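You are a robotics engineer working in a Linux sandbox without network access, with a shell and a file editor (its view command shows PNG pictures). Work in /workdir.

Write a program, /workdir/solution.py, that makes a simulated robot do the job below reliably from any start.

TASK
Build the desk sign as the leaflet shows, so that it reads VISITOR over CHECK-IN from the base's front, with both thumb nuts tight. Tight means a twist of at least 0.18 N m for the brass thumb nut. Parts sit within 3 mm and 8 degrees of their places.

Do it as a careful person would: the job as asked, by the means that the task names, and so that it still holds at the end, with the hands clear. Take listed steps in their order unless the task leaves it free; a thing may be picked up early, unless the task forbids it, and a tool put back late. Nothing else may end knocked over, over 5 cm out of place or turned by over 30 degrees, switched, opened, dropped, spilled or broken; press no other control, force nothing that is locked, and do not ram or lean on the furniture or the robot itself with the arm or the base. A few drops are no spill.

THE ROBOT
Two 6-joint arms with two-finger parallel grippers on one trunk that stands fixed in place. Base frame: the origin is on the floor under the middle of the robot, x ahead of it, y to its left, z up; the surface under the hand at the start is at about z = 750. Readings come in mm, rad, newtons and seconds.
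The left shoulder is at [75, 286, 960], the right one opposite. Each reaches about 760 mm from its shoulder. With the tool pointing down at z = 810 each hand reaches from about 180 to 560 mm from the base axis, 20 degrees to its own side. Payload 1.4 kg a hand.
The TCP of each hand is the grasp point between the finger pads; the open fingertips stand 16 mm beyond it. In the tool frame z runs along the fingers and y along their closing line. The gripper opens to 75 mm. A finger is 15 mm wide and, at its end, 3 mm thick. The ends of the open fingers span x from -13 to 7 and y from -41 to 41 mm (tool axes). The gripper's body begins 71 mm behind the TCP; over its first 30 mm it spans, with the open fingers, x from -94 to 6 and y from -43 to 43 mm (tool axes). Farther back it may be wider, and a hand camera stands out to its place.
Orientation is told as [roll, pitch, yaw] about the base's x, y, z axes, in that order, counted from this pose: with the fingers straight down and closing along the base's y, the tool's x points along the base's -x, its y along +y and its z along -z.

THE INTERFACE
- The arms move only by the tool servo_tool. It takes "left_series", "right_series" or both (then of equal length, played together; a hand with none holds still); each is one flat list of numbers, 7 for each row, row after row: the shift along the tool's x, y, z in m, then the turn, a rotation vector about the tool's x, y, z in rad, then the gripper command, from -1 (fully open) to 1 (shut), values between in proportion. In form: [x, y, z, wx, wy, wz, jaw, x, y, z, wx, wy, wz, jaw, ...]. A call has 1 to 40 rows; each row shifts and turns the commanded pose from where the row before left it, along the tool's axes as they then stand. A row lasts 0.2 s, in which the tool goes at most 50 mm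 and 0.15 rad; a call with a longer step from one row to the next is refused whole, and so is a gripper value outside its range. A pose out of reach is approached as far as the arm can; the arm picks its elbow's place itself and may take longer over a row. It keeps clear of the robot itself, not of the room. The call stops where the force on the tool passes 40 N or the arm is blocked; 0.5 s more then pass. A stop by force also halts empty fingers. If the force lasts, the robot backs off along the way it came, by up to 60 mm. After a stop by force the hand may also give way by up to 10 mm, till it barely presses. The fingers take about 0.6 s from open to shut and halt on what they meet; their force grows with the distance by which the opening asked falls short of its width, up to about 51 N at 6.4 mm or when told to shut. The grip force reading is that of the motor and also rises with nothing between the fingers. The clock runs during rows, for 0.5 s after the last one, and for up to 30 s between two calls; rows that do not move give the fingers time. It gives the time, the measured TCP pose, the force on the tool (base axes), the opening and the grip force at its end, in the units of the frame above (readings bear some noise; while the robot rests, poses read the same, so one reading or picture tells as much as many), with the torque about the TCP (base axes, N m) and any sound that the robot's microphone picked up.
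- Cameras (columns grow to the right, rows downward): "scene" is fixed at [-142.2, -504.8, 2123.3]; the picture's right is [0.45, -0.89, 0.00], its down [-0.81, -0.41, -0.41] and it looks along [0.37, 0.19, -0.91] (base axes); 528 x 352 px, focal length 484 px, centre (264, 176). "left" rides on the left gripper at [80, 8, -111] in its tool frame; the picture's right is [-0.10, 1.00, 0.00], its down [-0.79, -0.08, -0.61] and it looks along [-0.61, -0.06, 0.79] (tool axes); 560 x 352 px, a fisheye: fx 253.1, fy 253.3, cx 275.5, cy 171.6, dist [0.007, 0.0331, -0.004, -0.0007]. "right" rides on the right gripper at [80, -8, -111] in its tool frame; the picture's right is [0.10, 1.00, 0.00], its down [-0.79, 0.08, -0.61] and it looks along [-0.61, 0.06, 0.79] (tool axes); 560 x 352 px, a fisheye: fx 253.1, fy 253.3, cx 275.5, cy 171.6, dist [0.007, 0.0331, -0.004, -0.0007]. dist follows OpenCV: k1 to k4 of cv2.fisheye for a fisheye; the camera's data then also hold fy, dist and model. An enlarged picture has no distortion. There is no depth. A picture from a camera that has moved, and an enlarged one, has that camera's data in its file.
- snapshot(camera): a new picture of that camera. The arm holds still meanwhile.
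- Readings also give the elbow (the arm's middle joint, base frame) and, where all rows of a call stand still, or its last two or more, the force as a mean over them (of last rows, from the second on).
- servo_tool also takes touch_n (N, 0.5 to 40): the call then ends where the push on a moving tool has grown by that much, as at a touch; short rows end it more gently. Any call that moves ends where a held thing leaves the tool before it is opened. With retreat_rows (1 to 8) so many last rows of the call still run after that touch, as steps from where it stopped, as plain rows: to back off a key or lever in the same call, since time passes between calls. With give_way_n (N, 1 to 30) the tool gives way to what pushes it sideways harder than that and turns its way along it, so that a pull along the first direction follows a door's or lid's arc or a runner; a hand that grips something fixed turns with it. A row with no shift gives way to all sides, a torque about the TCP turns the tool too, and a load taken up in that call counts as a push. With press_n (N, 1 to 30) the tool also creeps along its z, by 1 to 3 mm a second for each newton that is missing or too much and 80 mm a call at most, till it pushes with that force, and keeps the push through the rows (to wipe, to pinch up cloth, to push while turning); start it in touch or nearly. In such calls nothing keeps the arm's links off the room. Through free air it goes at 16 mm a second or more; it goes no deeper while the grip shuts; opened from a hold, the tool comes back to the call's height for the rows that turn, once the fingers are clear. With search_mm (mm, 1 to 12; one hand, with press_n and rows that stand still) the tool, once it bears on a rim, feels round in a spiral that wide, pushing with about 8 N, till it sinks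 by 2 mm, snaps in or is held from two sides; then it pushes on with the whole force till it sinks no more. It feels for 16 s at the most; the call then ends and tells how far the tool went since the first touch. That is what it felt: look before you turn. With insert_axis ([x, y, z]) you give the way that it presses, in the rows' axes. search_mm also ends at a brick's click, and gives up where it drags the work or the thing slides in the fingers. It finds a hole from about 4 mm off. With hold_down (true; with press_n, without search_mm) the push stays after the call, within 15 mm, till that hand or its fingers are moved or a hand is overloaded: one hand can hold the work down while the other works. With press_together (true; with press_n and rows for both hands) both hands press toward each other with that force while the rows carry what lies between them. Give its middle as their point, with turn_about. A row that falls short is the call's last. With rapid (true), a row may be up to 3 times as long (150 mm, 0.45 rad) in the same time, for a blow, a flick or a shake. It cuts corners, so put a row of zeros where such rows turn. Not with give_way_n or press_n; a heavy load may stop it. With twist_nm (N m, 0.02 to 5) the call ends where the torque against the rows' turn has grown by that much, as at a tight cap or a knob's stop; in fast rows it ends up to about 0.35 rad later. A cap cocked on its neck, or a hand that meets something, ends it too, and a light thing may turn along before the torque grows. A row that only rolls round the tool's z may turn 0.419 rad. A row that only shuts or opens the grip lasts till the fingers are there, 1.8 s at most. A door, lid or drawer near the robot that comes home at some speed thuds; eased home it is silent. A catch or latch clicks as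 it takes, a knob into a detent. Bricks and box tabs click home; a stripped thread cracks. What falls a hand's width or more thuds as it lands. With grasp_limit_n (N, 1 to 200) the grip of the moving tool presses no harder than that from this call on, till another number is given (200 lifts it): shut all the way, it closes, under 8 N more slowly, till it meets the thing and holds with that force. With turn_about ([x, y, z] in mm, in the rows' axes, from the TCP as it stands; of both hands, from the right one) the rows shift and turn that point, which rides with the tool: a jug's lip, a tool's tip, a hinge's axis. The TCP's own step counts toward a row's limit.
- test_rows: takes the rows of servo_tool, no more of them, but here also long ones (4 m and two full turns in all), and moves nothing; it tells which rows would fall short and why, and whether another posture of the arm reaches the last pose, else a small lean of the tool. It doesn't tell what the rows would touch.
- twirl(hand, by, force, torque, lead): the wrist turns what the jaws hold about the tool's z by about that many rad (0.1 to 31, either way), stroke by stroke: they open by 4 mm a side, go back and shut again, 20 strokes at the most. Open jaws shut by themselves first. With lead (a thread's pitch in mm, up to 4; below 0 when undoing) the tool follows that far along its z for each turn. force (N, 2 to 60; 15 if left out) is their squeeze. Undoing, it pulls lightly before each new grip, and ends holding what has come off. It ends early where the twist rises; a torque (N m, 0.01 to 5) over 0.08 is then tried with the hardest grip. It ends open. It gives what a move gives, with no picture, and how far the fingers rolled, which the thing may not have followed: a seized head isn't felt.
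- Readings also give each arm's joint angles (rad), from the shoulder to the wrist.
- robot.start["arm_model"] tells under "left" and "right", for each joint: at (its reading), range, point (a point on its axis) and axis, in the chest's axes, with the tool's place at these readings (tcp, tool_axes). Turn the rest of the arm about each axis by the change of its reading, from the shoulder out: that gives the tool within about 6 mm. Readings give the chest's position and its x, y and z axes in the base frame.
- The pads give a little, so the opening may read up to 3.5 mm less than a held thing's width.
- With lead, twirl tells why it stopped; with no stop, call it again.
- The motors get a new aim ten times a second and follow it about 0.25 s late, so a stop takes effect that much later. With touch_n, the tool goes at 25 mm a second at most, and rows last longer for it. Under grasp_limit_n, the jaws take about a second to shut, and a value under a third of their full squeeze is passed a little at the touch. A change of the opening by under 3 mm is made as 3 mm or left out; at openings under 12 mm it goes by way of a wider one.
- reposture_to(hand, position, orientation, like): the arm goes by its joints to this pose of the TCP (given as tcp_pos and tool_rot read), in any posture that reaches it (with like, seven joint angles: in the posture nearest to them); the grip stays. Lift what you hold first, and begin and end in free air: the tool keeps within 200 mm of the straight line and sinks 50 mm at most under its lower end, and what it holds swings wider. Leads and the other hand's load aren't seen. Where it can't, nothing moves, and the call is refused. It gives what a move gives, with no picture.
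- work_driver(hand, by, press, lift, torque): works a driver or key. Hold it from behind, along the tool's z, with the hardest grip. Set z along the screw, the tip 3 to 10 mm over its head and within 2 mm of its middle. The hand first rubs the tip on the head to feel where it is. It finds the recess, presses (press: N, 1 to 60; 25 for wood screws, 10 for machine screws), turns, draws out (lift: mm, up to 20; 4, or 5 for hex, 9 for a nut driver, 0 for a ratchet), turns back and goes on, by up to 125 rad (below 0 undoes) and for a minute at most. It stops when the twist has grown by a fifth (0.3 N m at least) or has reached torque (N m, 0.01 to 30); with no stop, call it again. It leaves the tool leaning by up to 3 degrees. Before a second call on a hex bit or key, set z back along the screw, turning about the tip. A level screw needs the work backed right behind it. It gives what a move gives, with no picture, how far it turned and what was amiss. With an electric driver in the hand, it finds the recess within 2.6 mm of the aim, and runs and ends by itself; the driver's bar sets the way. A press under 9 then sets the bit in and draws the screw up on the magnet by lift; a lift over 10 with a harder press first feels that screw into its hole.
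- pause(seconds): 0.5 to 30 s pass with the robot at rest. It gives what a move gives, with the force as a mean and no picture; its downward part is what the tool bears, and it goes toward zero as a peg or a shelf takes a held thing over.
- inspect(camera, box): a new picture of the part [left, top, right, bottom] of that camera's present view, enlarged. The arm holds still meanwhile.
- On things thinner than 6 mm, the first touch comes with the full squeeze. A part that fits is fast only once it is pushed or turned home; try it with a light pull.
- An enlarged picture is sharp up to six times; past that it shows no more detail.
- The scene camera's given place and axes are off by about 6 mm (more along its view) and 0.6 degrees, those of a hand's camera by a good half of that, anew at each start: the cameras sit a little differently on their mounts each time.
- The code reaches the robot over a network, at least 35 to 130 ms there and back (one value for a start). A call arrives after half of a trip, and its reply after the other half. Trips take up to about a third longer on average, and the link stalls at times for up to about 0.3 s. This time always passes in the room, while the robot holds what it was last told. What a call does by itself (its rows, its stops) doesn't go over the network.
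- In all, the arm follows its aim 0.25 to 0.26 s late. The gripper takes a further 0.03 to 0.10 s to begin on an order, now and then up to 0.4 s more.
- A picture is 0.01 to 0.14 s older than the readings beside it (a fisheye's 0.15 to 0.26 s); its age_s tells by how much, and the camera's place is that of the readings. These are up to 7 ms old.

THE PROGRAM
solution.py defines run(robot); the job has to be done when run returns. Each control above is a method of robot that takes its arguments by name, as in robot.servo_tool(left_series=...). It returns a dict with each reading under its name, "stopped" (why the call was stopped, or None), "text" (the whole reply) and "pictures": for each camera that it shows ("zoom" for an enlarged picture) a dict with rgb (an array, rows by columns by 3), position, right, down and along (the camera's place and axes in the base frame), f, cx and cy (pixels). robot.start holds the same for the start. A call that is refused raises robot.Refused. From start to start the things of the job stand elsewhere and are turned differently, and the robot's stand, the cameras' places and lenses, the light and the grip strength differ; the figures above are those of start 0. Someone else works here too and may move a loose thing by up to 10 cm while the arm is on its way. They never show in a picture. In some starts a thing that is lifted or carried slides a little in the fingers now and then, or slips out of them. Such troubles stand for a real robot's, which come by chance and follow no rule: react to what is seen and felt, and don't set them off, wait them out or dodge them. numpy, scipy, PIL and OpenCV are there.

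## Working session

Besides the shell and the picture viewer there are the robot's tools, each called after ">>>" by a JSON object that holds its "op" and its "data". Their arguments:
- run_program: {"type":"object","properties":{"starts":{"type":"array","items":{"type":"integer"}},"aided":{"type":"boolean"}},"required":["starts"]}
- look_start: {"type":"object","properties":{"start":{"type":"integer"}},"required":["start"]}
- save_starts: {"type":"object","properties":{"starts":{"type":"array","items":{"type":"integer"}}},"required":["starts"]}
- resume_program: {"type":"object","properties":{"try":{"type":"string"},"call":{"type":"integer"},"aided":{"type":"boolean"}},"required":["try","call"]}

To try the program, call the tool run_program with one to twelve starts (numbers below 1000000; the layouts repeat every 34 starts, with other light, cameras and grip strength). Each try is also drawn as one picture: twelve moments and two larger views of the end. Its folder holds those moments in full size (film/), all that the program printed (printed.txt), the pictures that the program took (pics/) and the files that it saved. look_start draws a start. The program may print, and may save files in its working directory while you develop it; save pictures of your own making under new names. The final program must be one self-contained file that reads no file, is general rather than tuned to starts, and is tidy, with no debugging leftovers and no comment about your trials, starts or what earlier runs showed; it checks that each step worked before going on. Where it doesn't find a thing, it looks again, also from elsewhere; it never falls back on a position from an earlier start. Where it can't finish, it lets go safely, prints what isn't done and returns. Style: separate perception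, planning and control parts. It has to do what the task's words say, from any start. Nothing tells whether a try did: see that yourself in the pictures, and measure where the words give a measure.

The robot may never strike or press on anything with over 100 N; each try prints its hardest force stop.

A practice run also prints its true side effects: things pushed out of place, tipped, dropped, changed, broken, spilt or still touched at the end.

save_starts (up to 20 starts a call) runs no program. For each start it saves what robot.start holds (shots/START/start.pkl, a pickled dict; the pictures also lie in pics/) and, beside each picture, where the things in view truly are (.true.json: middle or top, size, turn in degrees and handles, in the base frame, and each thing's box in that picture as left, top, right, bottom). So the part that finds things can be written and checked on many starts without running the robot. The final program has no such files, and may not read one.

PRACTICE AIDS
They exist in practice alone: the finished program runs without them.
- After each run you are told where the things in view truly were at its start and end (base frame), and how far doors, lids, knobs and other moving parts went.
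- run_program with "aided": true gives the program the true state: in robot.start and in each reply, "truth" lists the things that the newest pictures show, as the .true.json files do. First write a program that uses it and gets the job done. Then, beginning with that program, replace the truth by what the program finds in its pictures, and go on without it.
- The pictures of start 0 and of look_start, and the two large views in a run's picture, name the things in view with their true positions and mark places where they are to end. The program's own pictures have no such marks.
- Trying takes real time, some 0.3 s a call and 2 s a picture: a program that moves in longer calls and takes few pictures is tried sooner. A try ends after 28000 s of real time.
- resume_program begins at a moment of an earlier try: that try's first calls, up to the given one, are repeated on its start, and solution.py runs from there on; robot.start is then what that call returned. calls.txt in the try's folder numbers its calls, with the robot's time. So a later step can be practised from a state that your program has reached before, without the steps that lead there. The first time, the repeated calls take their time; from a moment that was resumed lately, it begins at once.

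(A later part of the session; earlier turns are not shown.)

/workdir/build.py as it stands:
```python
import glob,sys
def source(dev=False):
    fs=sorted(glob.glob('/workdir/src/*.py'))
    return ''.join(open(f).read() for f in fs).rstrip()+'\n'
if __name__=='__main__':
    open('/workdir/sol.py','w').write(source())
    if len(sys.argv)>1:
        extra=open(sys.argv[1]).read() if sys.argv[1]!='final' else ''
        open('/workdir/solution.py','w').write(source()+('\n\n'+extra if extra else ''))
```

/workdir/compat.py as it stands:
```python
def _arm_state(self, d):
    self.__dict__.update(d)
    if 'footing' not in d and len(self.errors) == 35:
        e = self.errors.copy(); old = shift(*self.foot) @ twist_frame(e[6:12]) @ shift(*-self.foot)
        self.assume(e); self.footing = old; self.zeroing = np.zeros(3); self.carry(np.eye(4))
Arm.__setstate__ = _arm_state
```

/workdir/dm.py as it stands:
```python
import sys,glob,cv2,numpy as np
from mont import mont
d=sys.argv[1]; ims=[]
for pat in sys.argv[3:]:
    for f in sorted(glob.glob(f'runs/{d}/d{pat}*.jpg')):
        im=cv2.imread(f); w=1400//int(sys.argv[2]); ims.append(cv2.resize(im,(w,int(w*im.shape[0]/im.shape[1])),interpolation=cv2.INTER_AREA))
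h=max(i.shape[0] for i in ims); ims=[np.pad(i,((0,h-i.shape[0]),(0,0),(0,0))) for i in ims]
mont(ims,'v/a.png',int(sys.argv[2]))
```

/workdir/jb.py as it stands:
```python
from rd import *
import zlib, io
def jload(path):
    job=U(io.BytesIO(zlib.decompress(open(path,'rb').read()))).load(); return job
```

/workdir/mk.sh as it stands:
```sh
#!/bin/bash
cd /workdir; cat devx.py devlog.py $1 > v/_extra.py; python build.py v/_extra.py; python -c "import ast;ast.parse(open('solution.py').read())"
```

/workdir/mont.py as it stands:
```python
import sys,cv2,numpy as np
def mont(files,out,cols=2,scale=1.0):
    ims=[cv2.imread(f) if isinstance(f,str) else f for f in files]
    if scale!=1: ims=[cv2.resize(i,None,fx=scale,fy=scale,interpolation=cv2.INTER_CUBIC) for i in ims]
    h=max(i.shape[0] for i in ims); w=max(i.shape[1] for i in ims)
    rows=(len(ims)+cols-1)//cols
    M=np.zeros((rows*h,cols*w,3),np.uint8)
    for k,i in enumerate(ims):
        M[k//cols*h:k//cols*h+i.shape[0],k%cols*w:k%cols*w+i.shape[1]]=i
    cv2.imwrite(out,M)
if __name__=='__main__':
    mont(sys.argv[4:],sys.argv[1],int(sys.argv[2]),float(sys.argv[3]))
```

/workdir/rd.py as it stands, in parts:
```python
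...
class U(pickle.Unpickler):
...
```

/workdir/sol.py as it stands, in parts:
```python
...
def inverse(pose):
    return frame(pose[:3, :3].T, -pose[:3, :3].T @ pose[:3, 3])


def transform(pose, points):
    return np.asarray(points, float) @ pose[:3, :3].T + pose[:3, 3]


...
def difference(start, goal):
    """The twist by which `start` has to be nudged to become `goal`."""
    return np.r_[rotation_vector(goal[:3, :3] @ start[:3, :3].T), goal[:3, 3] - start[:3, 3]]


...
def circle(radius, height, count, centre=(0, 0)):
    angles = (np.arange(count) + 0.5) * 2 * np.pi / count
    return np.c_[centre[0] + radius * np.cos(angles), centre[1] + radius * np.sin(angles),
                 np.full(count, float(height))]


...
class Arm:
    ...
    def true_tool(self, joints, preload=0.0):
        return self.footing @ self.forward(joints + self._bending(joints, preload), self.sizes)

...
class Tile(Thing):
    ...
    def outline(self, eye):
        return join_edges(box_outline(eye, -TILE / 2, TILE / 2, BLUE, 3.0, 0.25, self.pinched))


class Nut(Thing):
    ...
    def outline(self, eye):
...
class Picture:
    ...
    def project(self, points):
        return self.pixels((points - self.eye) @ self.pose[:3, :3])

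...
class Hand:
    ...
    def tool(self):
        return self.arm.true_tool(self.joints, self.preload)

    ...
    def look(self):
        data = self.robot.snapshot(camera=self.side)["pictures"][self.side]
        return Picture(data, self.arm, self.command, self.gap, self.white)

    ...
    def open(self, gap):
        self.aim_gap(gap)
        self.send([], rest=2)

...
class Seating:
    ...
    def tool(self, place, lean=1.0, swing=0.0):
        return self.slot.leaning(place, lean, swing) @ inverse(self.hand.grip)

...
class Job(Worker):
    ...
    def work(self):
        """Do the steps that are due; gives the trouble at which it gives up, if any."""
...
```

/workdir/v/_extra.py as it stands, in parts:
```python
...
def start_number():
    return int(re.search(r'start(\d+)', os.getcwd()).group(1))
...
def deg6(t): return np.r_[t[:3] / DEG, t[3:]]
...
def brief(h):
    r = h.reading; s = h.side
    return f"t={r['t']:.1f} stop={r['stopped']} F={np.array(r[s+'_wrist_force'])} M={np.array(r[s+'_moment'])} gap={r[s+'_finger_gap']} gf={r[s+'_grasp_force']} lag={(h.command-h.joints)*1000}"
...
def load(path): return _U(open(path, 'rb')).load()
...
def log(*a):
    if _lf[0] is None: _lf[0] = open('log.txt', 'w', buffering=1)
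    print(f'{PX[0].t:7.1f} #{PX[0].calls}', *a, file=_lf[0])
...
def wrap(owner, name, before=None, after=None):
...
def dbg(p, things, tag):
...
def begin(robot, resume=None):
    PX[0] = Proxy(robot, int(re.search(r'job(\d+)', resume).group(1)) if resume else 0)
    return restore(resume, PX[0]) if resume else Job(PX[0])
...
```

```bash
cd /workdir && for s in 35 43 44 46 49 50 51 53 54 55; do echo "== $s"; awk '/STEP put_rail/{printf "\n%s ", $5; f=1} /STEP (put_tile|start_nut|recover)/{f=0} f&&/as_seen/{printf " S(%s%s%s%s%s)", $7,","$8,","$9,","$10,$11} f&&/mount/{sub(/.*mount /,""); sub(/ gap.*/,""); gsub(/\.[0-9 ]/,""); printf "%s",$0} f&&/trim/{printf " t%s", $4} f&&/rise/{printf " r%s", $(NF-2)}' runs/034_start$s/log.txt | cut -c1-330; echo; done
```

```text
== 35

True  S(0.5,1.7,0.8],)[138 150][138 138][137 135][119129.][118 129][118 130] S(0.5,2.,0.8],)[139 151][138 137][137 135][119 129][119 130][118 130] S(0.2,2.1,0.6],)[138 149][136 133][137 134][119 128][119 130][119 130]
True 
True  S(0.4,1.,0.8],)[139 150][138 135][138 135][116 127][117 120][116 118][113 110][62 63] S(0.2,0.7,1.3,-1.2]) r2.0 S(0.,0.5,0.6,-0.6]) r1.3
False  t4.8 S(0.6,2.1,0.9],)[142 152][142 153][142 153] S(0.1,-0.2,2.1,0.4])[138 146][137 133][136 133][119 118] S(0.1,1.4,-0.4],) r0.5 S(-0.6,0.4,-1.5],) r-0.1

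== 43

True  S(0.4,-0.8,1.5,0.9])[139 150][137 136][137 135][119 128][113 125][114 113][113 113][63 63] S(0.2,0.3,2.,-0.7]) r0.7 S(1.5,-0.7,-0.6],) r1.8
False  S(1.6,2.9,0.5],)[142 151][139 150][138 135][138 136][118 118] S(0.2,-0.8,0.7,-1.]) r-0.0 S(-0.6,0.8,-1.7],) r0.0

== 44

True  S(1.3,0.6,1.2],)[139 153][137 137][137 134][114 126][113 117][113 117][111 112][62 62] S(0.3,-0.7,0.8,-0.2]) r0.2 S(0.2,1.2,0.6,-1.1]) r0.9
False 
False 
False 
False 
False 
False 

== 46

True  S(0.2,1.4,0.8],)[140 152][139 137][139 137][118 129][118 130][118 131] S(0.4,1.6,0.6],)[137 150][135 134][136 132][118 127][113 124][113 111][112 110][62 63] S(0.1,1.1,1.,-0.7]) r0.9 S(0.9,-0.5,0.6],) r-0.5
False  t1.6
False  S(1.7,2.3,0.3],) t1.6[142 150][139 149][139 137][138 136][122 121] S(0.3,2.3,0.3],)[143 153][143 153][143 152] S(0.2,2.,0.5],)[142 151][138 150][136 134][137 133][117 116] S(0.2,-0.7,0.7,-0.7]) r-0.1 S(0.3,1.2,0.5,-0.5]) r-0.7

== 49

True  S(1.4,1.,0.3],)[139 151][139 137][138 134][118 127][118 129][113 127][112 110][113 110][62 62] S(1.4,0.5,0.2],) r-0.2 S(0.1,1.9,1.9,-1.3]) r0.7
False  S(0.1,1.3,0.2],)[142 151][137 150][137 139][138 138][122 122] S(0.1,1.8,0.2],)[139 149][138 139][138 138][121 122] S(0.4,-1.6,1.2,0.4]) r-0.5 S(0.6,0.5,-1.,]) rinf S(1.2,0.7,-0.5],) rinf S(1.7,0.6,-1.,]) rinf
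False  t1.6 S(0.6,-1.2,1.6,-0.1])[142 151][143 154][137 150][136 141][138 135][119 119] S(0.5,-2.1,0.8,0.3]) r-1.4 S(0.3,0.4,-1.,]) r-0.6

== 50

True  S(0.4,1.8,0.5],)[140 152][137 137][138 136][118 127][114 126][112 108][112 108][62 63] S(0.1,0.2,1.5,-0.3]) r0.1 S(-0.5,1.7,-0.2],) r0.9
False  S(0.2,2.9,0.4],) t1.9[142 153][143 155][137 150][135 132][135 131][119 120] S(1.1,0.8,-0.1],) r-0.1 S(0.4,0.9,1.3,-0.1]) r0.2

== 51

True  t1.7 S(0.4,2.8,0.9],) t2.2[139 151][136 135][139 137][118 128][118 129][118 131] S(0.9,1.9,0.8],)[138 150][136 135][138 136][118 128][114 126][114 112][115 112][62 63] S(0.6,0.6,0.1],) r-0.9 S(0.1,1.8,1.9,-0.2]) r0.3
False  S(0.5,-0.5,2.8,0.])[143 152][143 156][143 152] S(0.5,-0.1,2.4,0.5])[143 152][143 154][143 154] S(0.5,2.6,0.4],)[142 152][137 150][137 139][137 135][119 119] S(-1.1,0.9,-0.6],) r-0.3 S(0.2,1.6,1.7,-0.6]) r0.4

== 53

True  t1.5 S(0.3,0.8,0.8],)[137 149][135 134][136 133][114 126][113 116][113 111][63 62] S(0.4,2.4,-1.2],) r1.0 S(0.9,1.5,-1.6],) r1.8
False  S(0.4,1.7,0.3],)[139 149][138 141][137 134][120 119] S(0.1,-0.2,1.,-0.2]) r1.3 S(-0.4,0.3,-1.,]) r-0.1

== 54

True  t2.1 S(1.,2.1,0.9],)[137 151][136 134][137 135][115 125][113 111][114 111][62 62] S(0.2,-0.5,1.,-1.4]) r0.6 S(-0.3,1.3,-0.1],) r0.9
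False  S(1.5,2.7,0.6],)[142 153][136 149][136 134][138 133][118 119] S(0.3,0.9,-1.2],) r0.4 S(0.2,2.,1.5,-1.1]) r0.7

== 55

True  S(0.3,1.4,1.,])[139 151][137 137][136 135] t2.4[118 128][118 128][116 129][117 118][116 112][62 61] S(0.7,1.2,-1.2],) r0.6 S(-0.2,0.3,-1.3],) r1.1
False  S(0.8,-1.8,1.9,0.4])[140 150][138 141][139 139][122 122] S(0.9,1.7,0.1],)[143 152][137 148][138 137][139 136][122 121] S(0.2,-0.1,1.1,0.1])[139 150][138 136][138 135][120 119] S(0.,-0.4,1.3,-2.3]) r0.6 S(3.,0.4,-1.6],) r1.1
```

```bash
cd /workdir && cat > w.sh <<'E'
#!/bin/bash
# w.sh RUN START from to [width]
awk -v a=$3 -v b=$4 '{n=substr($2,2)+0} $2~/^#/ && n>=a && n<=b' /workdir/runs/$1_start$2/log.txt | cut -c1-${5:-200} | grep -vE "  seat|as_seen|  sits|touched"
E
chmod +x w.sh; ./w.sh 034 43 120 260 | grep -v " now "; ./w.sh 034 38 140 250 | grep -v " now "
```

```text
  260.7 #122 STEP put_tile CHECK-IN 2
  260.7 #122  pick left TileE@[539  39 774] [538.7  39.4 774. ] z[-0. -0.  1.] yaw123 w12 z[ 0.   -0.17 -0.98] tip[0. 0. 0.] c0.0
  274.9 #125   confirm TileE@[540  37 774] fit 0.80 [ 0.   0.  -2.   1.6 -2.4 -0.3] OK 1
  285.0 #130 TROUBLE a tile is not between the fingers None < take pick handle advance fetch put_tile
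  285.0 #130 STEP recover
  291.3 #134  search Tile [540.08  37.41 773.73]
  302.9 #140 STEP put_tile CHECK-IN 2
  308.7 #142   read Tile@[552 -79 827] (None, False)
  316.8 #144   read Tile@[552 -79 827] (None, False)
  319.9 #146   read Tile@[552 -79 827] (None, False)
  322.9 #148   read Tile@[552 -79 827] (None, False)
  345.3 #155 TROUBLE a tile can't be made out Tile@[552 -79 827] < study tile_with put_tile work run
  345.3 #155 STEP recover
  351.5 #158  search Tile [552.3  -79.04 826.6 ]
  372.4 #165 STEP put_tile CHECK-IN 2
  386.3 #171   study Tile@[539  38 755] [537.   37.1 758.3] z[1. 0. 0.] yaw114 -> [538.9  37.6 754.5] z[1. 0. 0.] yaw114 fit 0.91
  386.3 #171  pick left Tile@[539  38 755] [538.9  37.6 754.5] z[1. 0. 0.] yaw114 w30 z[-0.94  0.   -0.34] tip[-0.  0. 13.] c4.5
  392.8 #173   confirm Tile@[537  38 755] fit 0.96 [ 0.   0.   0.1 -1.8  0.8  0.8] OK 1
  400.9 #177    trim 3.0
  403.8 #179   held gap 29.0
  406.8 #181   in hand fit 0.98 (tool axes) [ 0.   0.8 -0.  -0.8 -0.  -1.5]
  406.8 #181 TROUBLE there is no place for a tile None < stage_for set_down handle advance tile_with put_tile
  406.8 #181 STEP recover
  412.7 #184 TROUBLE there is no place for a tile None < stage_for set_down free_hand recover
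  412.7 #184 STEP recover
  412.7 #184  LAY DOWN
  424.9 #189  search Tile [522.02 130.85 766.18]
  442.8 #196 STEP put_tile CHECK-IN 2
  462.0 #203   study Tile@[522 132 754] [520.  132.  758.7] z[ 1. -0. -0.] yaw29 -> [522.  131.6 754.3] z[1. 0. 0.] yaw28 fit 0.89
  462.0 #203  pick left Tile@[522 132 754] [522.  131.6 754.3] z[ 1. -0. -0.] yaw-152 w30 z[-1.  0. -0.] tip[-0.  0. 13.] c4.5
  466.5 #205   confirm Tile@[519 133 755] fit 0.95 [-0.   0.   0.4 -2.7  1.8  0.8] OK 1
  475.2 #209    trim 1.9
  478.1 #211   held gap 28.8
  482.9 #213   in hand fit 0.97 (tool axes) [-0.   1.6  0.  -1.1  0.1 -3. ]
  487.2 #215    trim 1.5
  493.4 #219  set down Tile@[508 124 756] [508. 124. 756.] z[1. 0. 0.] yaw90
  503.5 #225   study Tile@[508 122 755] [508. 124. 756.] z[1. 0. 0.] yaw90 -> [508.  121.9 755.5] z[ 1. -0. -0.] yaw90 fit 0.78
  503.5 #225  pick left Tile@[508 122 755] [508.  121.9 755.5] z[ 1. -0. -0.] yaw90 w30 z[-1.  0. -0.] tip[-0.  0. -0.] c4.0
  511.4 #227   confirm Tile@[509 123 756] fit 0.93 [ 0.   0.  -0.5  1.1  1.2  0.8] OK 1
  519.7 #231    trim 1.7
  522.9 #233   held gap 29.0
  524.9 #235   in hand fit 0.97 (tool axes) [-0.   1.6  0.  -0.7  0.1 -1.3]
  528.8 #237    trim 2.6
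  534.8 #241  set down Tile@[508 124 756] [508. 124. 756.] z[1. 0. 0.] yaw90
  545.0 #247   study Tile@[510 123 755] [508. 124. 756.] z[1. 0. 0.] yaw90 -> [510.2 122.6 755.4] z[ 1. -0. -0.] yaw90 fit 0.76
  545.0 #247  pick left Tile@[510 123 755] [510.2 122.6 755.4] z[ 1. -0. -0.] yaw90 w30 z[-1.  0. -0.] tip[-0.  0. -0.] c4.0
  552.8 #249   confirm Tile@[511 123 756] fit 0.92 [ 0.   0.  -0.2  1.   0.2  0.8] OK 1
  560.5 #253    trim 4.7
  563.6 #255   held gap 28.8
  565.6 #257   in hand fit 0.98 (tool axes) [ 0.   1.4 -0.   0.9  0.  -1.4]
  309.8 #143 STEP put_tile CHECK-IN 2
  309.8 #143  pick left TileE@[577 147 774] [577.4 147.4 774. ] z[0. 0. 1.] yaw-127 w30 z[-0.17  0.   -0.98] tip[0. 0. 0.] c0.5
  323.1 #146   confirm TileE@[579 149 774] fit 0.71 [ 0.  -0.  -0.5  1.2  1.4  0.4] OK 1
  331.5 #150    trim 2.0
  332.8 #151 TROUBLE a tile is not between the fingers None < take pick handle advance fetch put_tile
  332.8 #151 STEP recover
  338.9 #155  search Tile [575.92 150.83 774.39]
  349.8 #161 STEP put_tile CHECK-IN 2
  353.3 #163   read Tile@[559 125 758] ('E', True)
  353.3 #163  pick left TileE@[559 125 758] [558.9 125.5 757.7] z[-1.  0.  0.] yaw-126 w30 z[ 0.64  0.   -0.77] tip[-2.  0.  2.] c4.0
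  358.6 #165   confirm TileE@[558 124 757] fit 0.94 [ 0.  -0.   0.  -1.2 -1.5 -0.4] OK 1
  366.6 #169    trim 3.0
  370.0 #171   held gap 28.8
  376.3 #173   in hand fit 0.82 (tool axes) [ 0.   1.1  0.  -0.5  0.2 -1.1]
  380.6 #175    trim 4.9
  386.4 #179  set down TileE@[232  64 774] [232.  64. 774.] z[0. 0. 1.] yaw-120
  386.4 #179  pick right TileE@[232  64 774] [232.  64. 774.] z[0. 0. 1.] yaw-120 w12 z[ 0.    0.17 -0.98] tip[ 0. -8.  7.] c0.7
  396.9 #182   confirm TileE@[229  66 774] fit 0.95 [-0.  -0.  -0.5 -3.   1.5 -0.2] OK 1
  405.1 #186    trim 2.4
  408.2 #188   held gap 12.0
  413.9 #190   in hand fit 0.86 (tool axes) [ 0.   1.3 -0.  -0.2 -0.5  1.6]
  419.5 #194   in hand fit 0.75 (tool axes) [ 0.  -0.3 -0.   0.3 -0.2 -0.7]
  434.9 #202 STEP put_tile CHECK-IN 3
  434.9 #202  pick right TileC@[ 415 -622  774] [ 415.3 -622.4  774. ] z[-0.  0.  1.] yaw94 w12 z[ 0.   -0.17 -0.98] tip[0. 0. 0.] c0.0
  441.1 #204   confirm TileC@[ 418 -621  774] fit 0.96 [ 0.  -0.   0.1  2.4  1.  -0.2] OK 1
  449.0 #208    trim 3.0
  451.9 #210   held gap 12.4
  455.4 #212   in hand fit 0.85 (tool axes) [ 0.   1.2  0.   1.4  0.6 -0.5]
  466.0 #218  set down TileC@[ 256 -464  774] [ 256. -464.  774.] z[0. 0. 1.] yaw150
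  466.0 #218  pick right TileC@[ 256 -464  774] [ 256. -464.  774.] z[0. 0. 1.] yaw150 w12 z[ 0.    0.17 -0.98] tip[ 0. -8.  7.] c0.7
  472.6 #220   confirm TileC@[ 257 -464  774] fit 0.97 [-0.   0.  -0.4  0.8  0.1 -0.2] OK 1
  478.2 #223   held gap 12.0
  486.8 #225   in hand fit 0.83 (tool axes) [ 0.   1.1 -0.  -2.5 -0.6  0.9]
  493.1 #229   in hand fit 0.69 (tool axes) [ 0.  -0.2 -0.   0.2 -0.2 -0.5]
  510.0 #237 STEP put_tile CHECK-IN 4
  524.4 #243   study Tile@[ 558 -431  773] [ 556.7 -432.5  774. ] z[0. 0. 1.] yaw170 -> [ 557.9 -430.8  773. ] z[-0.  0.  1.] yaw169 fit 0.57
  524.4 #243  pick right Tile@[ 558 -431  773] [ 557.9 -430.8  773. ] z[-0.  0.  1.] yaw169 w30 z[-0.34  0.   -0.94] tip[-2.  0. -6.] c0.5
  531.0 #245   confirm Tile@[ 556 -433  773] fit 0.96 [-0.  -0.   2.1 -1.9 -2.1  0.1] OK 1
  538.5 #249   held gap 29.2
```

```bash
cd /workdir && sed -n '122,135p' runs/034_start43/calls.txt | tr '\n' ';'; sed -n '143,156p' runs/034_start38/calls.txt | tr '\n' ';'; cat > kc.py <<'E'
# kc.py k*_confirm.pkl ... : zoomed crops around the thing with its outline
from rd import *
ims=[]
for f in sys.argv[1:]:
    sc,thing,*P=U(open(f,'rb')).load()
    for p in P:
        c=p.project(thing.place); k=6 if p.distortion is not None else 1; h=70 if k>1 else 300
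        M=np.array([[k,0,210-k*c[0]],[0,k,210-k*c[1]]],float) if k>1 else np.array([[420/p.rgb.shape[1],0,0],[0,420/p.rgb.shape[1],0]])
        if k>1: k=3; M=np.array([[k,0,210-k*c[0]],[0,k,210-k*c[1]]],float)
        im=cv2.warpAffine((255*(p.rgb[...,::-1]/255.)**.75).astype('u1'),M,(420,420),flags=cv2.INTER_CUBIC)
        e=thing.outline(transform(inverse(thing.pose),p.eye))
        for uv in p.project(transform(thing.pose,e.points)): cv2.circle(im,tuple((M@np.r_[uv,1]).round().astype(int).tolist()),1,(0,255,0),-1)
        cv2.putText(im,f[5:],(3,12),0,.4,(0,255,255)); ims.append(im)
mont(ims,'v/a.png',3)
E
python kc.py runs/034_start43/k0125_confirm.pkl runs/034_start38/k0146_confirm.pkl runs/034_start35/k0535_confirm.pkl runs/034_start35/k0539_confirm.pkl
```

```text
122 260.8 s inspect;123 267.9 s servo_tool;124 274.9 s servo_tool;125 275.0 s snapshot;126 278.4 s servo_tool;127 280.2 s servo_tool;128 282.0 s servo_tool;129 283.8 s servo_tool;130 285.0 s servo_tool;131 285.8 s servo_tool;132 286.9 s servo_tool;133 289.5 s servo_tool;134 291.3 s servo_tool;135 294.3 s servo_tool;143 309.9 s inspect;144 316.8 s servo_tool;145 323.1 s servo_tool;146 323.2 s snapshot;147 326.4 s servo_tool;148 328.2 s servo_tool;149 329.7 s servo_tool;150 331.5 s servo_tool;151 332.8 s servo_tool;152 333.6 s servo_tool;153 334.8 s servo_tool;154 337.1 s servo_tool;155 338.9 s servo_tool;156 341.4 s servo_tool;
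```

View /workdir/v/a.png

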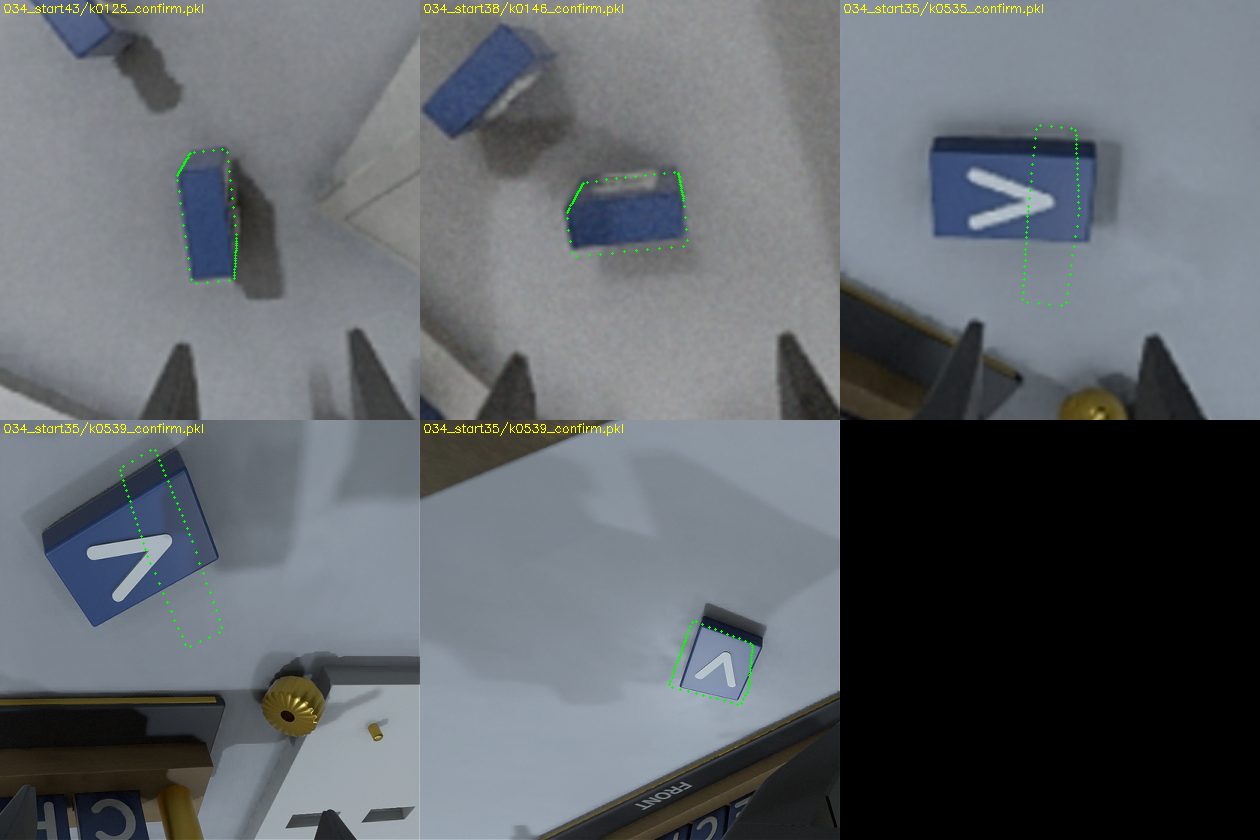

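```bash
cd /workdir && cat > e9.py <<'E'
RESUME = {43: '/workdir/runs/034_start43/job0122.pkl', 38: '/workdir/runs/034_start38/job0143.pkl'}
class Enough(BaseException): pass
def run(robot):
    job = begin(robot, RESUME[start_number()]); T = [None]
    wrap(Scene, 'confirm', None, lambda r, c, s, t, p: T.__setitem__(0, t))
    def after(r, c, h, *a, **k):
        if T[0] is not None:
            log('  at', deg6(difference(h.tool, T[0].pose)).round(1)[3:], brief(h)); dbg(h.look(), [T[0]], 'step')
    wrap(Hand, 'send', None, after)
    def stop(*a): raise Enough()
    wrap(Job, 'recover', stop); wrap(Hand, 'lift', stop)
    try: job.work()
    except Enough: pass
E
./mk.sh e9.py
```

```text
(no output)
```

>>> {"op": "resume_program", "data": {"try": "034_start43", "call": 122}}

```text
start 43: the program ran to its end; ended at 285 s after 13 calls; force stops 0; side effects: none; picture: runs/035_start43/film.png
truly, at the start (base frame, mm): slotted rail middle [466.0, -200.0, 771.0], turned -90.0 degrees; top rail middle [404.0, -200.0, 769.0], turned -90.0 degrees; letter c tile middle [282.0, 274.0, 774.0], turned 21.0 degrees; letter h tile middle [335.0, -487.0, 779.0], turned -94.0 degrees; letter e tile middle [539.0, 38.0, 774.0], turned 34.0 degrees; letter c tile middle [187.0, -597.0, 774.0], turned 127.0 degrees; letter k tile middle [660.0, -476.0, 774.0], turned 49.0 degrees; dash tile middle [275.0, 152.0, 779.0], turned -90.0 degrees; letter i tile middle [350.0, 100.0, 779.0], turned -90.0 degrees; letter n tile middle [172.0, -495.0, 774.0], turned -53.0 degrees; letter v tile middle [191.0, 132.0, 774.0], turned 75.0 degrees; letter i tile middle [406.0, -545.0, 779.0], turned -94.0 degrees; letter s tile middle [425.0, 152.0, 779.0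], turned -90.0 degrees; letter i tile middle [200.0, -326.0, 765.0], turned 18.0 degrees; letter t tile middle [350.0, 48.0, 779.0], turned -90.0 degrees; letter o tile middle [480.0, -598.0, 774.0], turned 88.0 degrees
truly, at the end (base frame, mm): slotted rail middle [466.0, -200.0, 771.0], turned -90.0 degrees; top rail middle [404.0, -200.0, 769.0], turned -90.0 degrees; letter c tile middle [282.0, 274.0, 774.0], turned 21.0 degrees; letter h tile middle [310.0, -115.0, 789.0], turned -89.0 degrees; letter e tile middle [537.0, 49.0, 756.0], turned 48.0 degrees; letter c tile middle [310.0, -81.0, 789.0], turned -91.0 degrees; letter k tile middle [660.0, -476.0, 774.0], turned 49.0 degrees; dash tile middle [275.0, 152.0, 779.0], turned -90.0 degrees; letter i tile middle [350.0, 100.0, 779.0], turned -90.0 degrees; letter n tile middle [172.0, -495.0, 774.0], turned -53.0 degrees; letter v tile middle [191.0, 132.0, 774.0], turned 75.0 degrees; letter i tile middle [410.0, -546.0, 779.0], turned -95.0 degrees; letter s tile middle [425.0, 152.0, 779.0], turned -90.0 degrees; letter i tile middle [200.0, -326.0, 765.0], turned 18.0 degrees; letter t tile middle [350.0, 48.0, 779.0], turned -90.0 degrees; letter o tile middle [480.0, -598.0, 774.0], turned 88.0 degrees
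```

```bash
cd /workdir && cat runs/035_start43/log.txt | cut -c1-250; python dm.py 035_start43 2 '*step'
```

```text
  260.8 #122 STEP put_tile CHECK-IN 2
  260.8 #122  pick left TileE@[539  39 774] [538.7  39.4 774. ] z[-0. -0.  1.] yaw123 w12 z[ 0.   -0.17 -0.98] tip[0. 0. 0.] c0.0
  274.1 #125   confirm TileE@[540  37 774] fit 0.81 [ 0.   0.  -1.7  1.6 -2.4 -0.3] OK 1
  277.7 #126   at [  4.4  -7.7 -11.3] t=277.7 stop=None F=[ 0.7 -1.5  0.9] M=[-0.07 -0.01  0.01] gap=30.0 gf=0.0 lag=[ -1.94  31.79 -28.38   4.97   4.23   0.41]
  279.6 #128   at [  2.9  -1.5 -21. ] t=279.6 stop=None F=[-8.7  8.   1.4] M=[-0.02 -0.05 -0.03] gap=30.0 gf=0.0 lag=[ -5.95  14.37   8.25 -21.62 -10.62   2.21]
  281.5 #130   at [ 4.7 -1.2 -9.4] t=281.5 stop=None F=[ 7.5 -5.7 -0.5] M=[0.08 0.05 0.08] gap=30.0 gf=0.0 lag=[ -6.14 -23.47   4.5   -5.98  -4.25  10.52]
  283.4 #132   at [  1.8   2.2 -16.3] t=283.4 stop=None F=[ 2.3 -0.4 -2.3] M=[-0.12  0.01  0.03] gap=30.0 gf=0.0 lag=[ -2.56 -23.28  -4.48   4.59  10.11  10.02]
  284.6 #134   at [  1.4   2.  -16.7] t=284.6 stop=None F=[ 3.4 -2.7 -1.4] M=[-0.1   0.07  0.02] gap=0.0 gf=39.9 lag=[ -2.46 -16.93 -15.9   11.82   6.82  10.06]
  284.6 #135 TROUBLE a tile is not between the fingers None < take pick handle advance fetch put_tile
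```

View /workdir/v/a.png

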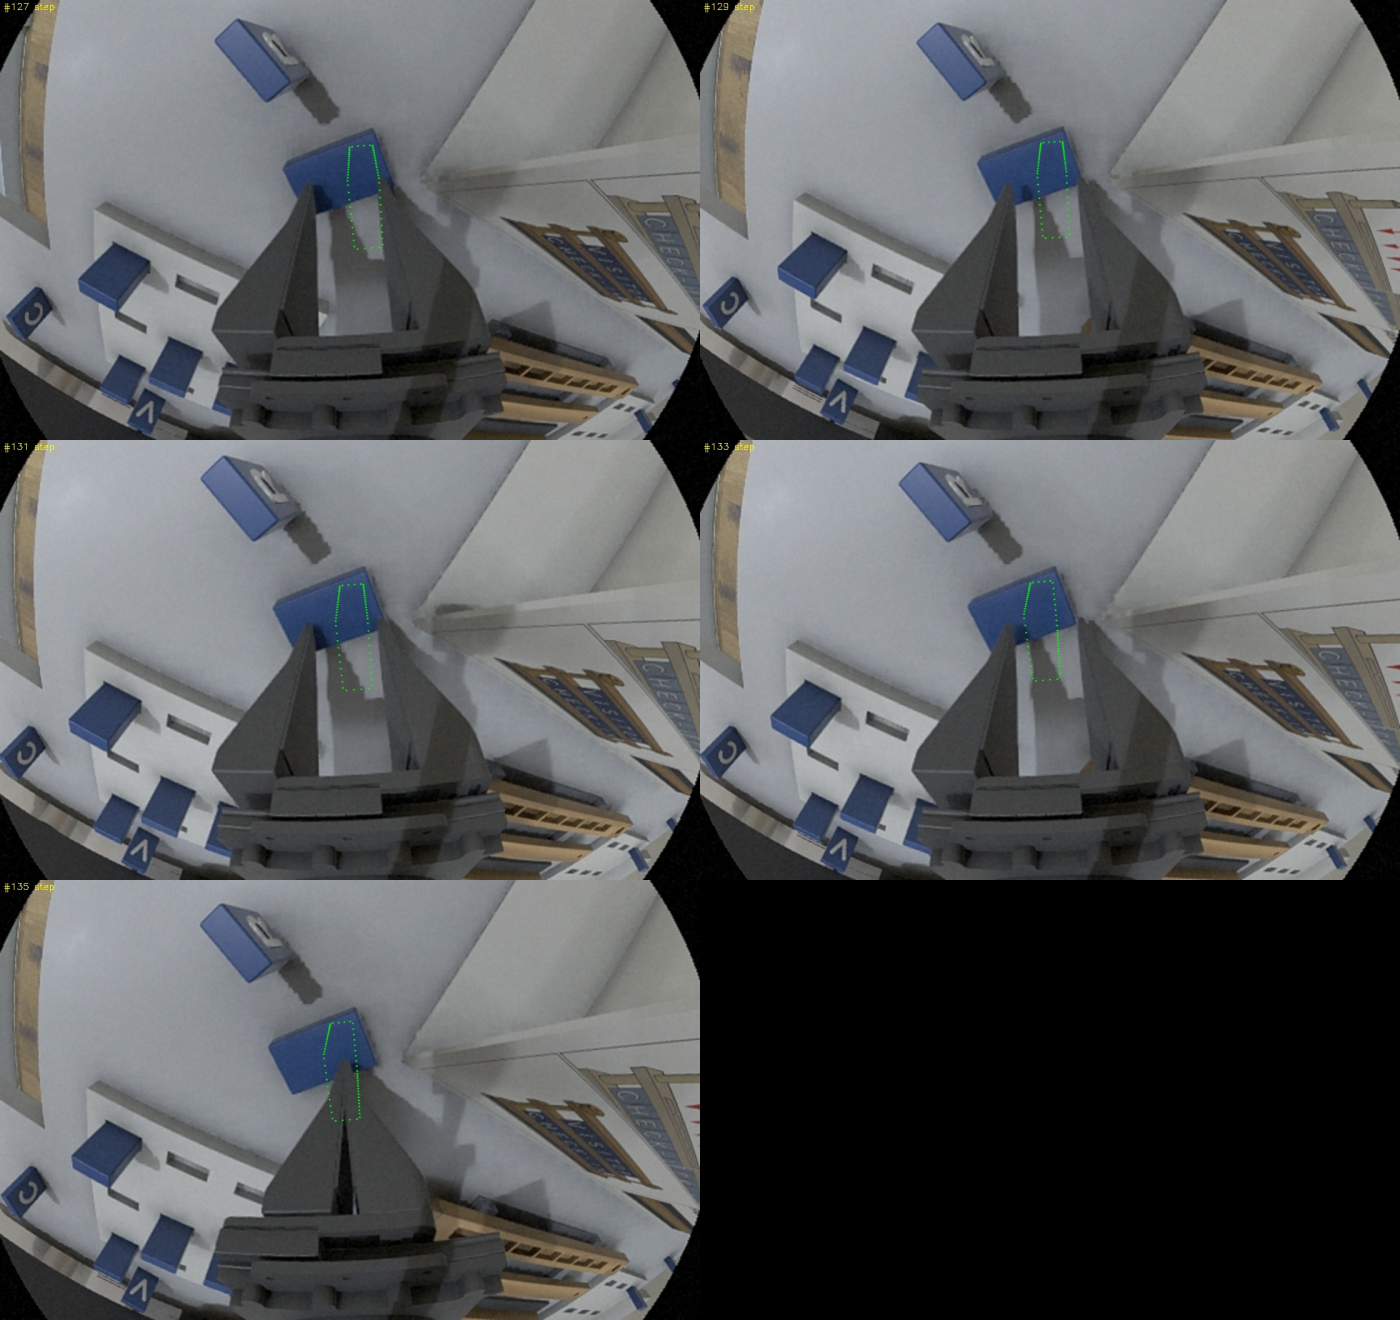

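```bash
cd /workdir && python - <<'E'
from jb import *
for s in (43,38,35,37,44,50,51):
    fs=sorted(glob.glob(f'runs/034_start{s}/job*.pkl'))
    for f in [fs[0],fs[2],fs[4],fs[8],fs[len(fs)*2//3],fs[-1]]:
        j=jload(f); print(s,f[-8:-4],*[(j.hands[k].band*1000).round().astype(int) for k in('right','left')])
E
cat runs/034_start*/log.txt | grep -oE "trim [0-9.]+" | awk '{b=int($2); c[b]++} END{for(k in c) print k, c[k]}' | sort -n | tr '\n' ';'; cat runs/034_start*/log.txt | grep -c " pick "
```

```text
43 0046 [ 8 15 13 12 10 14] [ 4 17 20 13 11 12]
43 0122 [ 5 20 14 12 11  9] [ 4 17 20 13 11 12]
43 0140 [ 5 20 14 12 11 10] [ 4 19 14  9  8 12]
43 0184 [ 3 19 13 11  9 10] [ 5 19 15 11  6 12]
43 0941 [ 6 19 16 14 10 10] [ 4 20  9 11  9 10]
43 1290 [ 4 16 12 11 12  8] [ 7 14 18 10 10 13]
38 0046 [ 3 18 14 10 11  9] [ 4 16 15  8 10 12]
38 0143 [ 5 13 15 11 10  8] [ 3 17 16  8  7 11]
38 0161 [ 3 14 16 12 10  7] [ 2 18 13  9  7 11]
38 0409 [ 3 24 14 10  7 11] [ 0 19 13  8  8 10]
38 0922 [-3 23 17 11  7 10] [ 0 19 13  8  8 10]
38 1443 [ 3 26 12 10  8  8] [ 0 19 13  8  8 10]
35 0046 [ 4 16 14  9 13 11] [ 6 14 16 11  8 11]
35 0139 [ 5 19 16 12 11 12] [ 6 14 16 11  8 11]
35 0218 [ 4 17 15 11 10 11] [ 4 15 11 13  8 12]
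35 0316 [ 6 19 18 13 11 11] [ 4 15 11 13  8 12]
35 0799 [ 3 24 14 11 10 10] [ 3 20 12 13  5 11]
35 1202 [ 3 18 17  9 12 12] [ 5 14 14 10  8 11]
37 0046 [ 3 17 13 11 12  9] [ 6 14 16 12 11 12]
37 0144 [ 4 16 14 13 11  9] [ 6 14 16 12 11 12]
37 0222 [ 4 17 15 14 10  7] [ 5 19 12 11  9  9]
37 0294 [ 4 17 14 14 11  6] [ 6 21 15 11  9  9]
37 0351 [ 3 18 14 13 10  6] [ 4 24 11 13  9 11]
37 0412 [ 3 18 14 13 10  6] [ 5 23 13 13 13 12]
44 0046 [ 4 18 14  9 12  6] [ 5 13 14  9  9  9]
44 0131 [ 5 15 13 11 10  8] [ 4 16 15  8  9 10]
44 0182 [ 4 15 13 12  9  9] [ 5 17 14 10 10 10]
44 0357 [ 6 21 13 12  9 10] [ 0 15 16 10  8 10]
44 0771 [ 6 18 15 12  9 10] [-3 17 13 10  8  6]
44 1016 [ 5 14 14 12 11  7] [-5 15 16  8 11 10]
50 0046 [ 4 16 15  8 14 10] [ 6 14 18 11 10  9]
50 0173 [ 3 15 14  9 10 11] [ 4 16 18 13  7 11]
50 0232 [ 4 14 12  8 11 10] [ 4 18 15 13  6  8]
50 0378 [ 4 17 14  9 12 11] [ 4 18 14 12  9  7]
50 0691 [ 5 13 10  7 11 10] [ 4 20 15 12  9  8]
50 0787 [ 7  9 15  9  6 13] [ 4 20 15 12  9  8]
51 0046 [ 1 15 18  9 12 10] [ 5 17 16 10 12 13]
51 0149 [ 3 17 14 13 12 11] [ 5 19 15 11  8 12]
51 0239 [ 4 19 14 13 13 12] [ 2 19 13 13  8 11]
51 0368 [ 4 19 12 11 11 12] [ 5 19 15 13 11 11]
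51 0888 [ 5 22 16 15 13 13] [ 4 15  9  8 12 11]
51 1194 [ 1 16 17  9 13 10] [ 3 18 15  9 12 10]
1 90;2 95;3 49;4 19;5 19;6 5;7 10;8 1;9 1;17 1;413
```

```bash
cd /workdir && cat > e9.py <<'E'
RESUME = {43: '/workdir/runs/034_start43/job0122.pkl', 38: '/workdir/runs/034_start38/job0143.pkl'}
class Enough(BaseException): pass
def run(robot):
    job = begin(robot, RESUME[start_number()]); T = [None]
    wrap(Scene, 'confirm', None, lambda r, c, s, t, p: T.__setitem__(0, t))
    def before(h, postures, *a, **k): return h.joints, h.command - h.joints, h.band.copy()
    def after(r, c, h, postures, *a, **k):
        m = lambda v: (np.array(v) * 1000).round(1)
        log(h.side, 'from', c[0].round(3), 'lead', m(c[1]), 'band', m(c[2]))
        for p in postures: log('     way', m(p - c[0]))
        log('   miss', m(h.joints - postures[-1]), 'lead', m(h.command - h.joints), h.reading[h.side + '_joint angles'], h.tool[:3, 3].round(1), h.arm.true_tool(postures[-1])[:3, 3].round(1))
    wrap(Hand, 'follow', before, after)
    def stop(*a): raise Enough()
    wrap(Job, 'recover', stop); wrap(Hand, 'lift', stop)
    try: job.work()
    except Enough: pass
E
./mk.sh e9.py
```

```text
(no output)
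```

>>> {"op": "resume_program", "data": {"try": "034_start43", "call": 122}}

```text
start 43: the program ran to its end; ended at 284 s after 8 calls; force stops 0; side effects: none; picture: runs/036_start43/film.png
truly, at the start (base frame, mm): slotted rail middle [466.0, -200.0, 771.0], turned -90.0 degrees; top rail middle [404.0, -200.0, 769.0], turned -90.0 degrees; letter c tile middle [282.0, 274.0, 774.0], turned 21.0 degrees; letter h tile middle [335.0, -487.0, 779.0], turned -94.0 degrees; letter e tile middle [539.0, 38.0, 774.0], turned 34.0 degrees; letter c tile middle [187.0, -597.0, 774.0], turned 127.0 degrees; letter k tile middle [660.0, -476.0, 774.0], turned 49.0 degrees; dash tile middle [275.0, 152.0, 779.0], turned -90.0 degrees; letter i tile middle [350.0, 100.0, 779.0], turned -90.0 degrees; letter n tile middle [172.0, -495.0, 774.0], turned -53.0 degrees; letter v tile middle [191.0, 132.0, 774.0], turned 75.0 degrees; letter i tile middle [406.0, -545.0, 779.0], turned -94.0 degrees; letter s tile middle [425.0, 152.0, 779.0], turned -90.0 degrees; letter i tile middle [200.0, -326.0, 765.0], turned 18.0 degrees; letter t tile middle [350.0, 48.0, 779.0], turned -90.0 degrees; letter o tile middle [480.0, -598.0, 774.0], turned 88.0 degrees
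truly, at the end (base frame, mm): slotted rail middle [466.0, -200.0, 771.0], turned -90.0 degrees; top rail middle [404.0, -200.0, 769.0], turned -90.0 degrees; letter c tile middle [282.0, 274.0, 774.0], turned 21.0 degrees; letter h tile middle [310.0, -115.0, 789.0], turned -89.0 degrees; letter e tile middle [542.0, 53.0, 756.0], turned -2.0 degrees; letter c tile middle [310.0, -81.0, 789.0], turned -91.0 degrees; letter k tile middle [660.0, -476.0, 774.0], turned 49.0 degrees; dash tile middle [275.0, 152.0, 779.0], turned -90.0 degrees; letter i tile middle [350.0, 100.0, 779.0], turned -90.0 degrees; letter n tile middle [172.0, -495.0, 774.0], turned -53.0 degrees; letter v tile middle [191.0, 132.0, 774.0], turned 75.0 degrees; letter i tile middle [410.0, -546.0, 779.0], turned -95.0 degrees; letter s tile middle [425.0, 152.0, 779.0], turned -90.0 degrees; letter i tile middle [200.0, -326.0, 765.0], turned 18.0 degrees; letter t tile middle [350.0, 48.0, 779.0], turned -90.0 degrees; letter o tile middle [480.0, -598.0, 774.0], turned 88.0 degrees
```

```bash
cd /workdir && cat runs/036_start43/log.txt | cut -c13-260
```

```text
 STEP put_tile CHECK-IN 2
  pick left TileE@[539  39 774] [538.7  39.4 774. ] z[-0. -0.  1.] yaw123 w12 z[ 0.   -0.17 -0.98] tip[0. 0. 0.] c0.0
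 right from [ 0.62 -0.21  2.52  0.39  0.01  0.63] lead [  5.1 -20.2  14.2 -11.5 -11.    9.5] band [ 5.1 20.2 14.2 11.5 11.   9.5]
      way [ -1.4 -41.4 -57.5  99.    0.6  -1.3]
      way [-1618.1   336.   -928.1  1032.2    -6.1  -662.9]
      way [-1619.4   332.   -844.3   952.4    -6.1  -664.2]
    miss [ -1.1  -7.6  13.5  -6.6 -24.    7.9] lead [ -5.  -12.5  14.2 -11.5 -11.  -10.6] [-0.998, 0.117, 0.0, 1.686, 1.337, 1.595, -0.031] [ 195.  -519.2  982.5] [ 198.6 -519.2  983.8]
 left from [1.   0.12 1.66 1.33 0.01 0.05] lead [  4.1  17.3 -19.6 -12.5  10.7 -11.6] band [ 4.1 17.3 19.6 12.5 10.7 11.6]
      way [-1681.8   911.6  -882.3  -107.3   190.6  1844.7]
    miss [  -6.8   46.2 -145.7   57.5   -5.    -8.2] lead [ -3.1  17.3 -19.6 -12.5  10.7  12.9] [0.686, 1.079, 0.0, 0.644, 1.279, 1.765, -1.885] [534.7  18.6 874.1] [525.9  30.1 858.6]
   confirm TileE@[540  37 774] fit 0.82 [ 0.   0.  -1.6  1.3 -2.1 -0.3] OK 1
 left from [-0.69  1.08  0.64  1.28  0.2   1.89] lead [ -3.1  17.3 -19.6 -12.5  10.7  12.9] band [ 3.1 17.3 19.6 12.5 10.7 12.9]
      way [  8.6 -14.7  67.2 -47.3   0.4   9.5]
      way [ 12.3 -20.5 121.2 -88.5   0.8  19.1]
      way [  16.   -21.8  166.9 -125.7    1.4   28.7]
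      way [  19.7  -19.8  206.1 -159.8    2.    38.2]
      way [  23.4  -15.   240.  -191.6    2.8   47.8]
      way [  26.4    0.8  254.1 -219.4    2.6   50.7]
      way [  29.3   15.4  265.5 -245.8    2.5   53.7]
      way [  32.2   31.3  274.4 -271.     2.3   56.6]
    miss [  5.5 -13.5  57.2 -19.2   6.    9. ] lead [  2.3  17.3  18.1 -12.5  10.7  12.9] [0.648, 1.101, 0.0, 0.965, 0.995, 1.775, -1.95] [532.1  44.7 782.1] [538.4  37.2 789.2]
 left from [-0.65  1.1   0.97  0.99  0.2   1.95] lead [  2.3  17.3  18.1 -12.5  10.7  12.9] band [ 2.3 17.3 18.1 12.5 10.7 12.9]
      way [-10.4  13.5 -57.8  21.3  -9.6 -12.1]
    miss [ 4.4 -8.1 -7.4 16.7 -9.  -8.3] lead [ -2.9  17.3 -17.   11.   -9.3 -11.6] [0.653, 1.107, 0.0, 0.899, 1.035, 1.756, -1.93] [537.4  37.2 795. ] [536.4  34.7 789.1]
 left from [-0.65  1.11  0.9   1.03  0.18  1.93] lead [ -2.9  17.3 -17.   11.   -9.3 -11.6] band [ 2.9 17.3 17.  11.   9.3 11.6]
      way [ -4.4   8.1   8.1 -18.9  12.6  11.4]
    miss [ 3.2 -0.3  9.4 -5.1  0.5 -1.7] lead [ -2.9  17.3  15.6 -10.3   9.3  11.9] [0.654, 1.114, 0.0, 0.918, 1.009, 1.768, -1.939] [537.3  38.4 787.6] [537.1  34.9 789.2]
 left from [-0.66  1.11  0.92  1.01  0.2   1.94] lead [ -2.9  17.3  15.6 -10.3   9.3  11.9] band [ 2.9 17.3 15.6 10.3  9.3 11.9]
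      way [ -3.2   0.  -10.1   7.2   0.    0. ]
    miss [  0.3   3.3 -13.4   9.3   0.6   5.8] lead [ -2.9  17.3 -14.1   8.9   8.6   6.1] [0.658, 1.117, 0.0, 0.894, 1.026, 1.768, -1.944] [538.8  35.2 791.8] [536.9  35.2 789.5]
    trim 2.4
 TROUBLE a tile is not between the fingers None < take pick handle advance fetch put_tile
```

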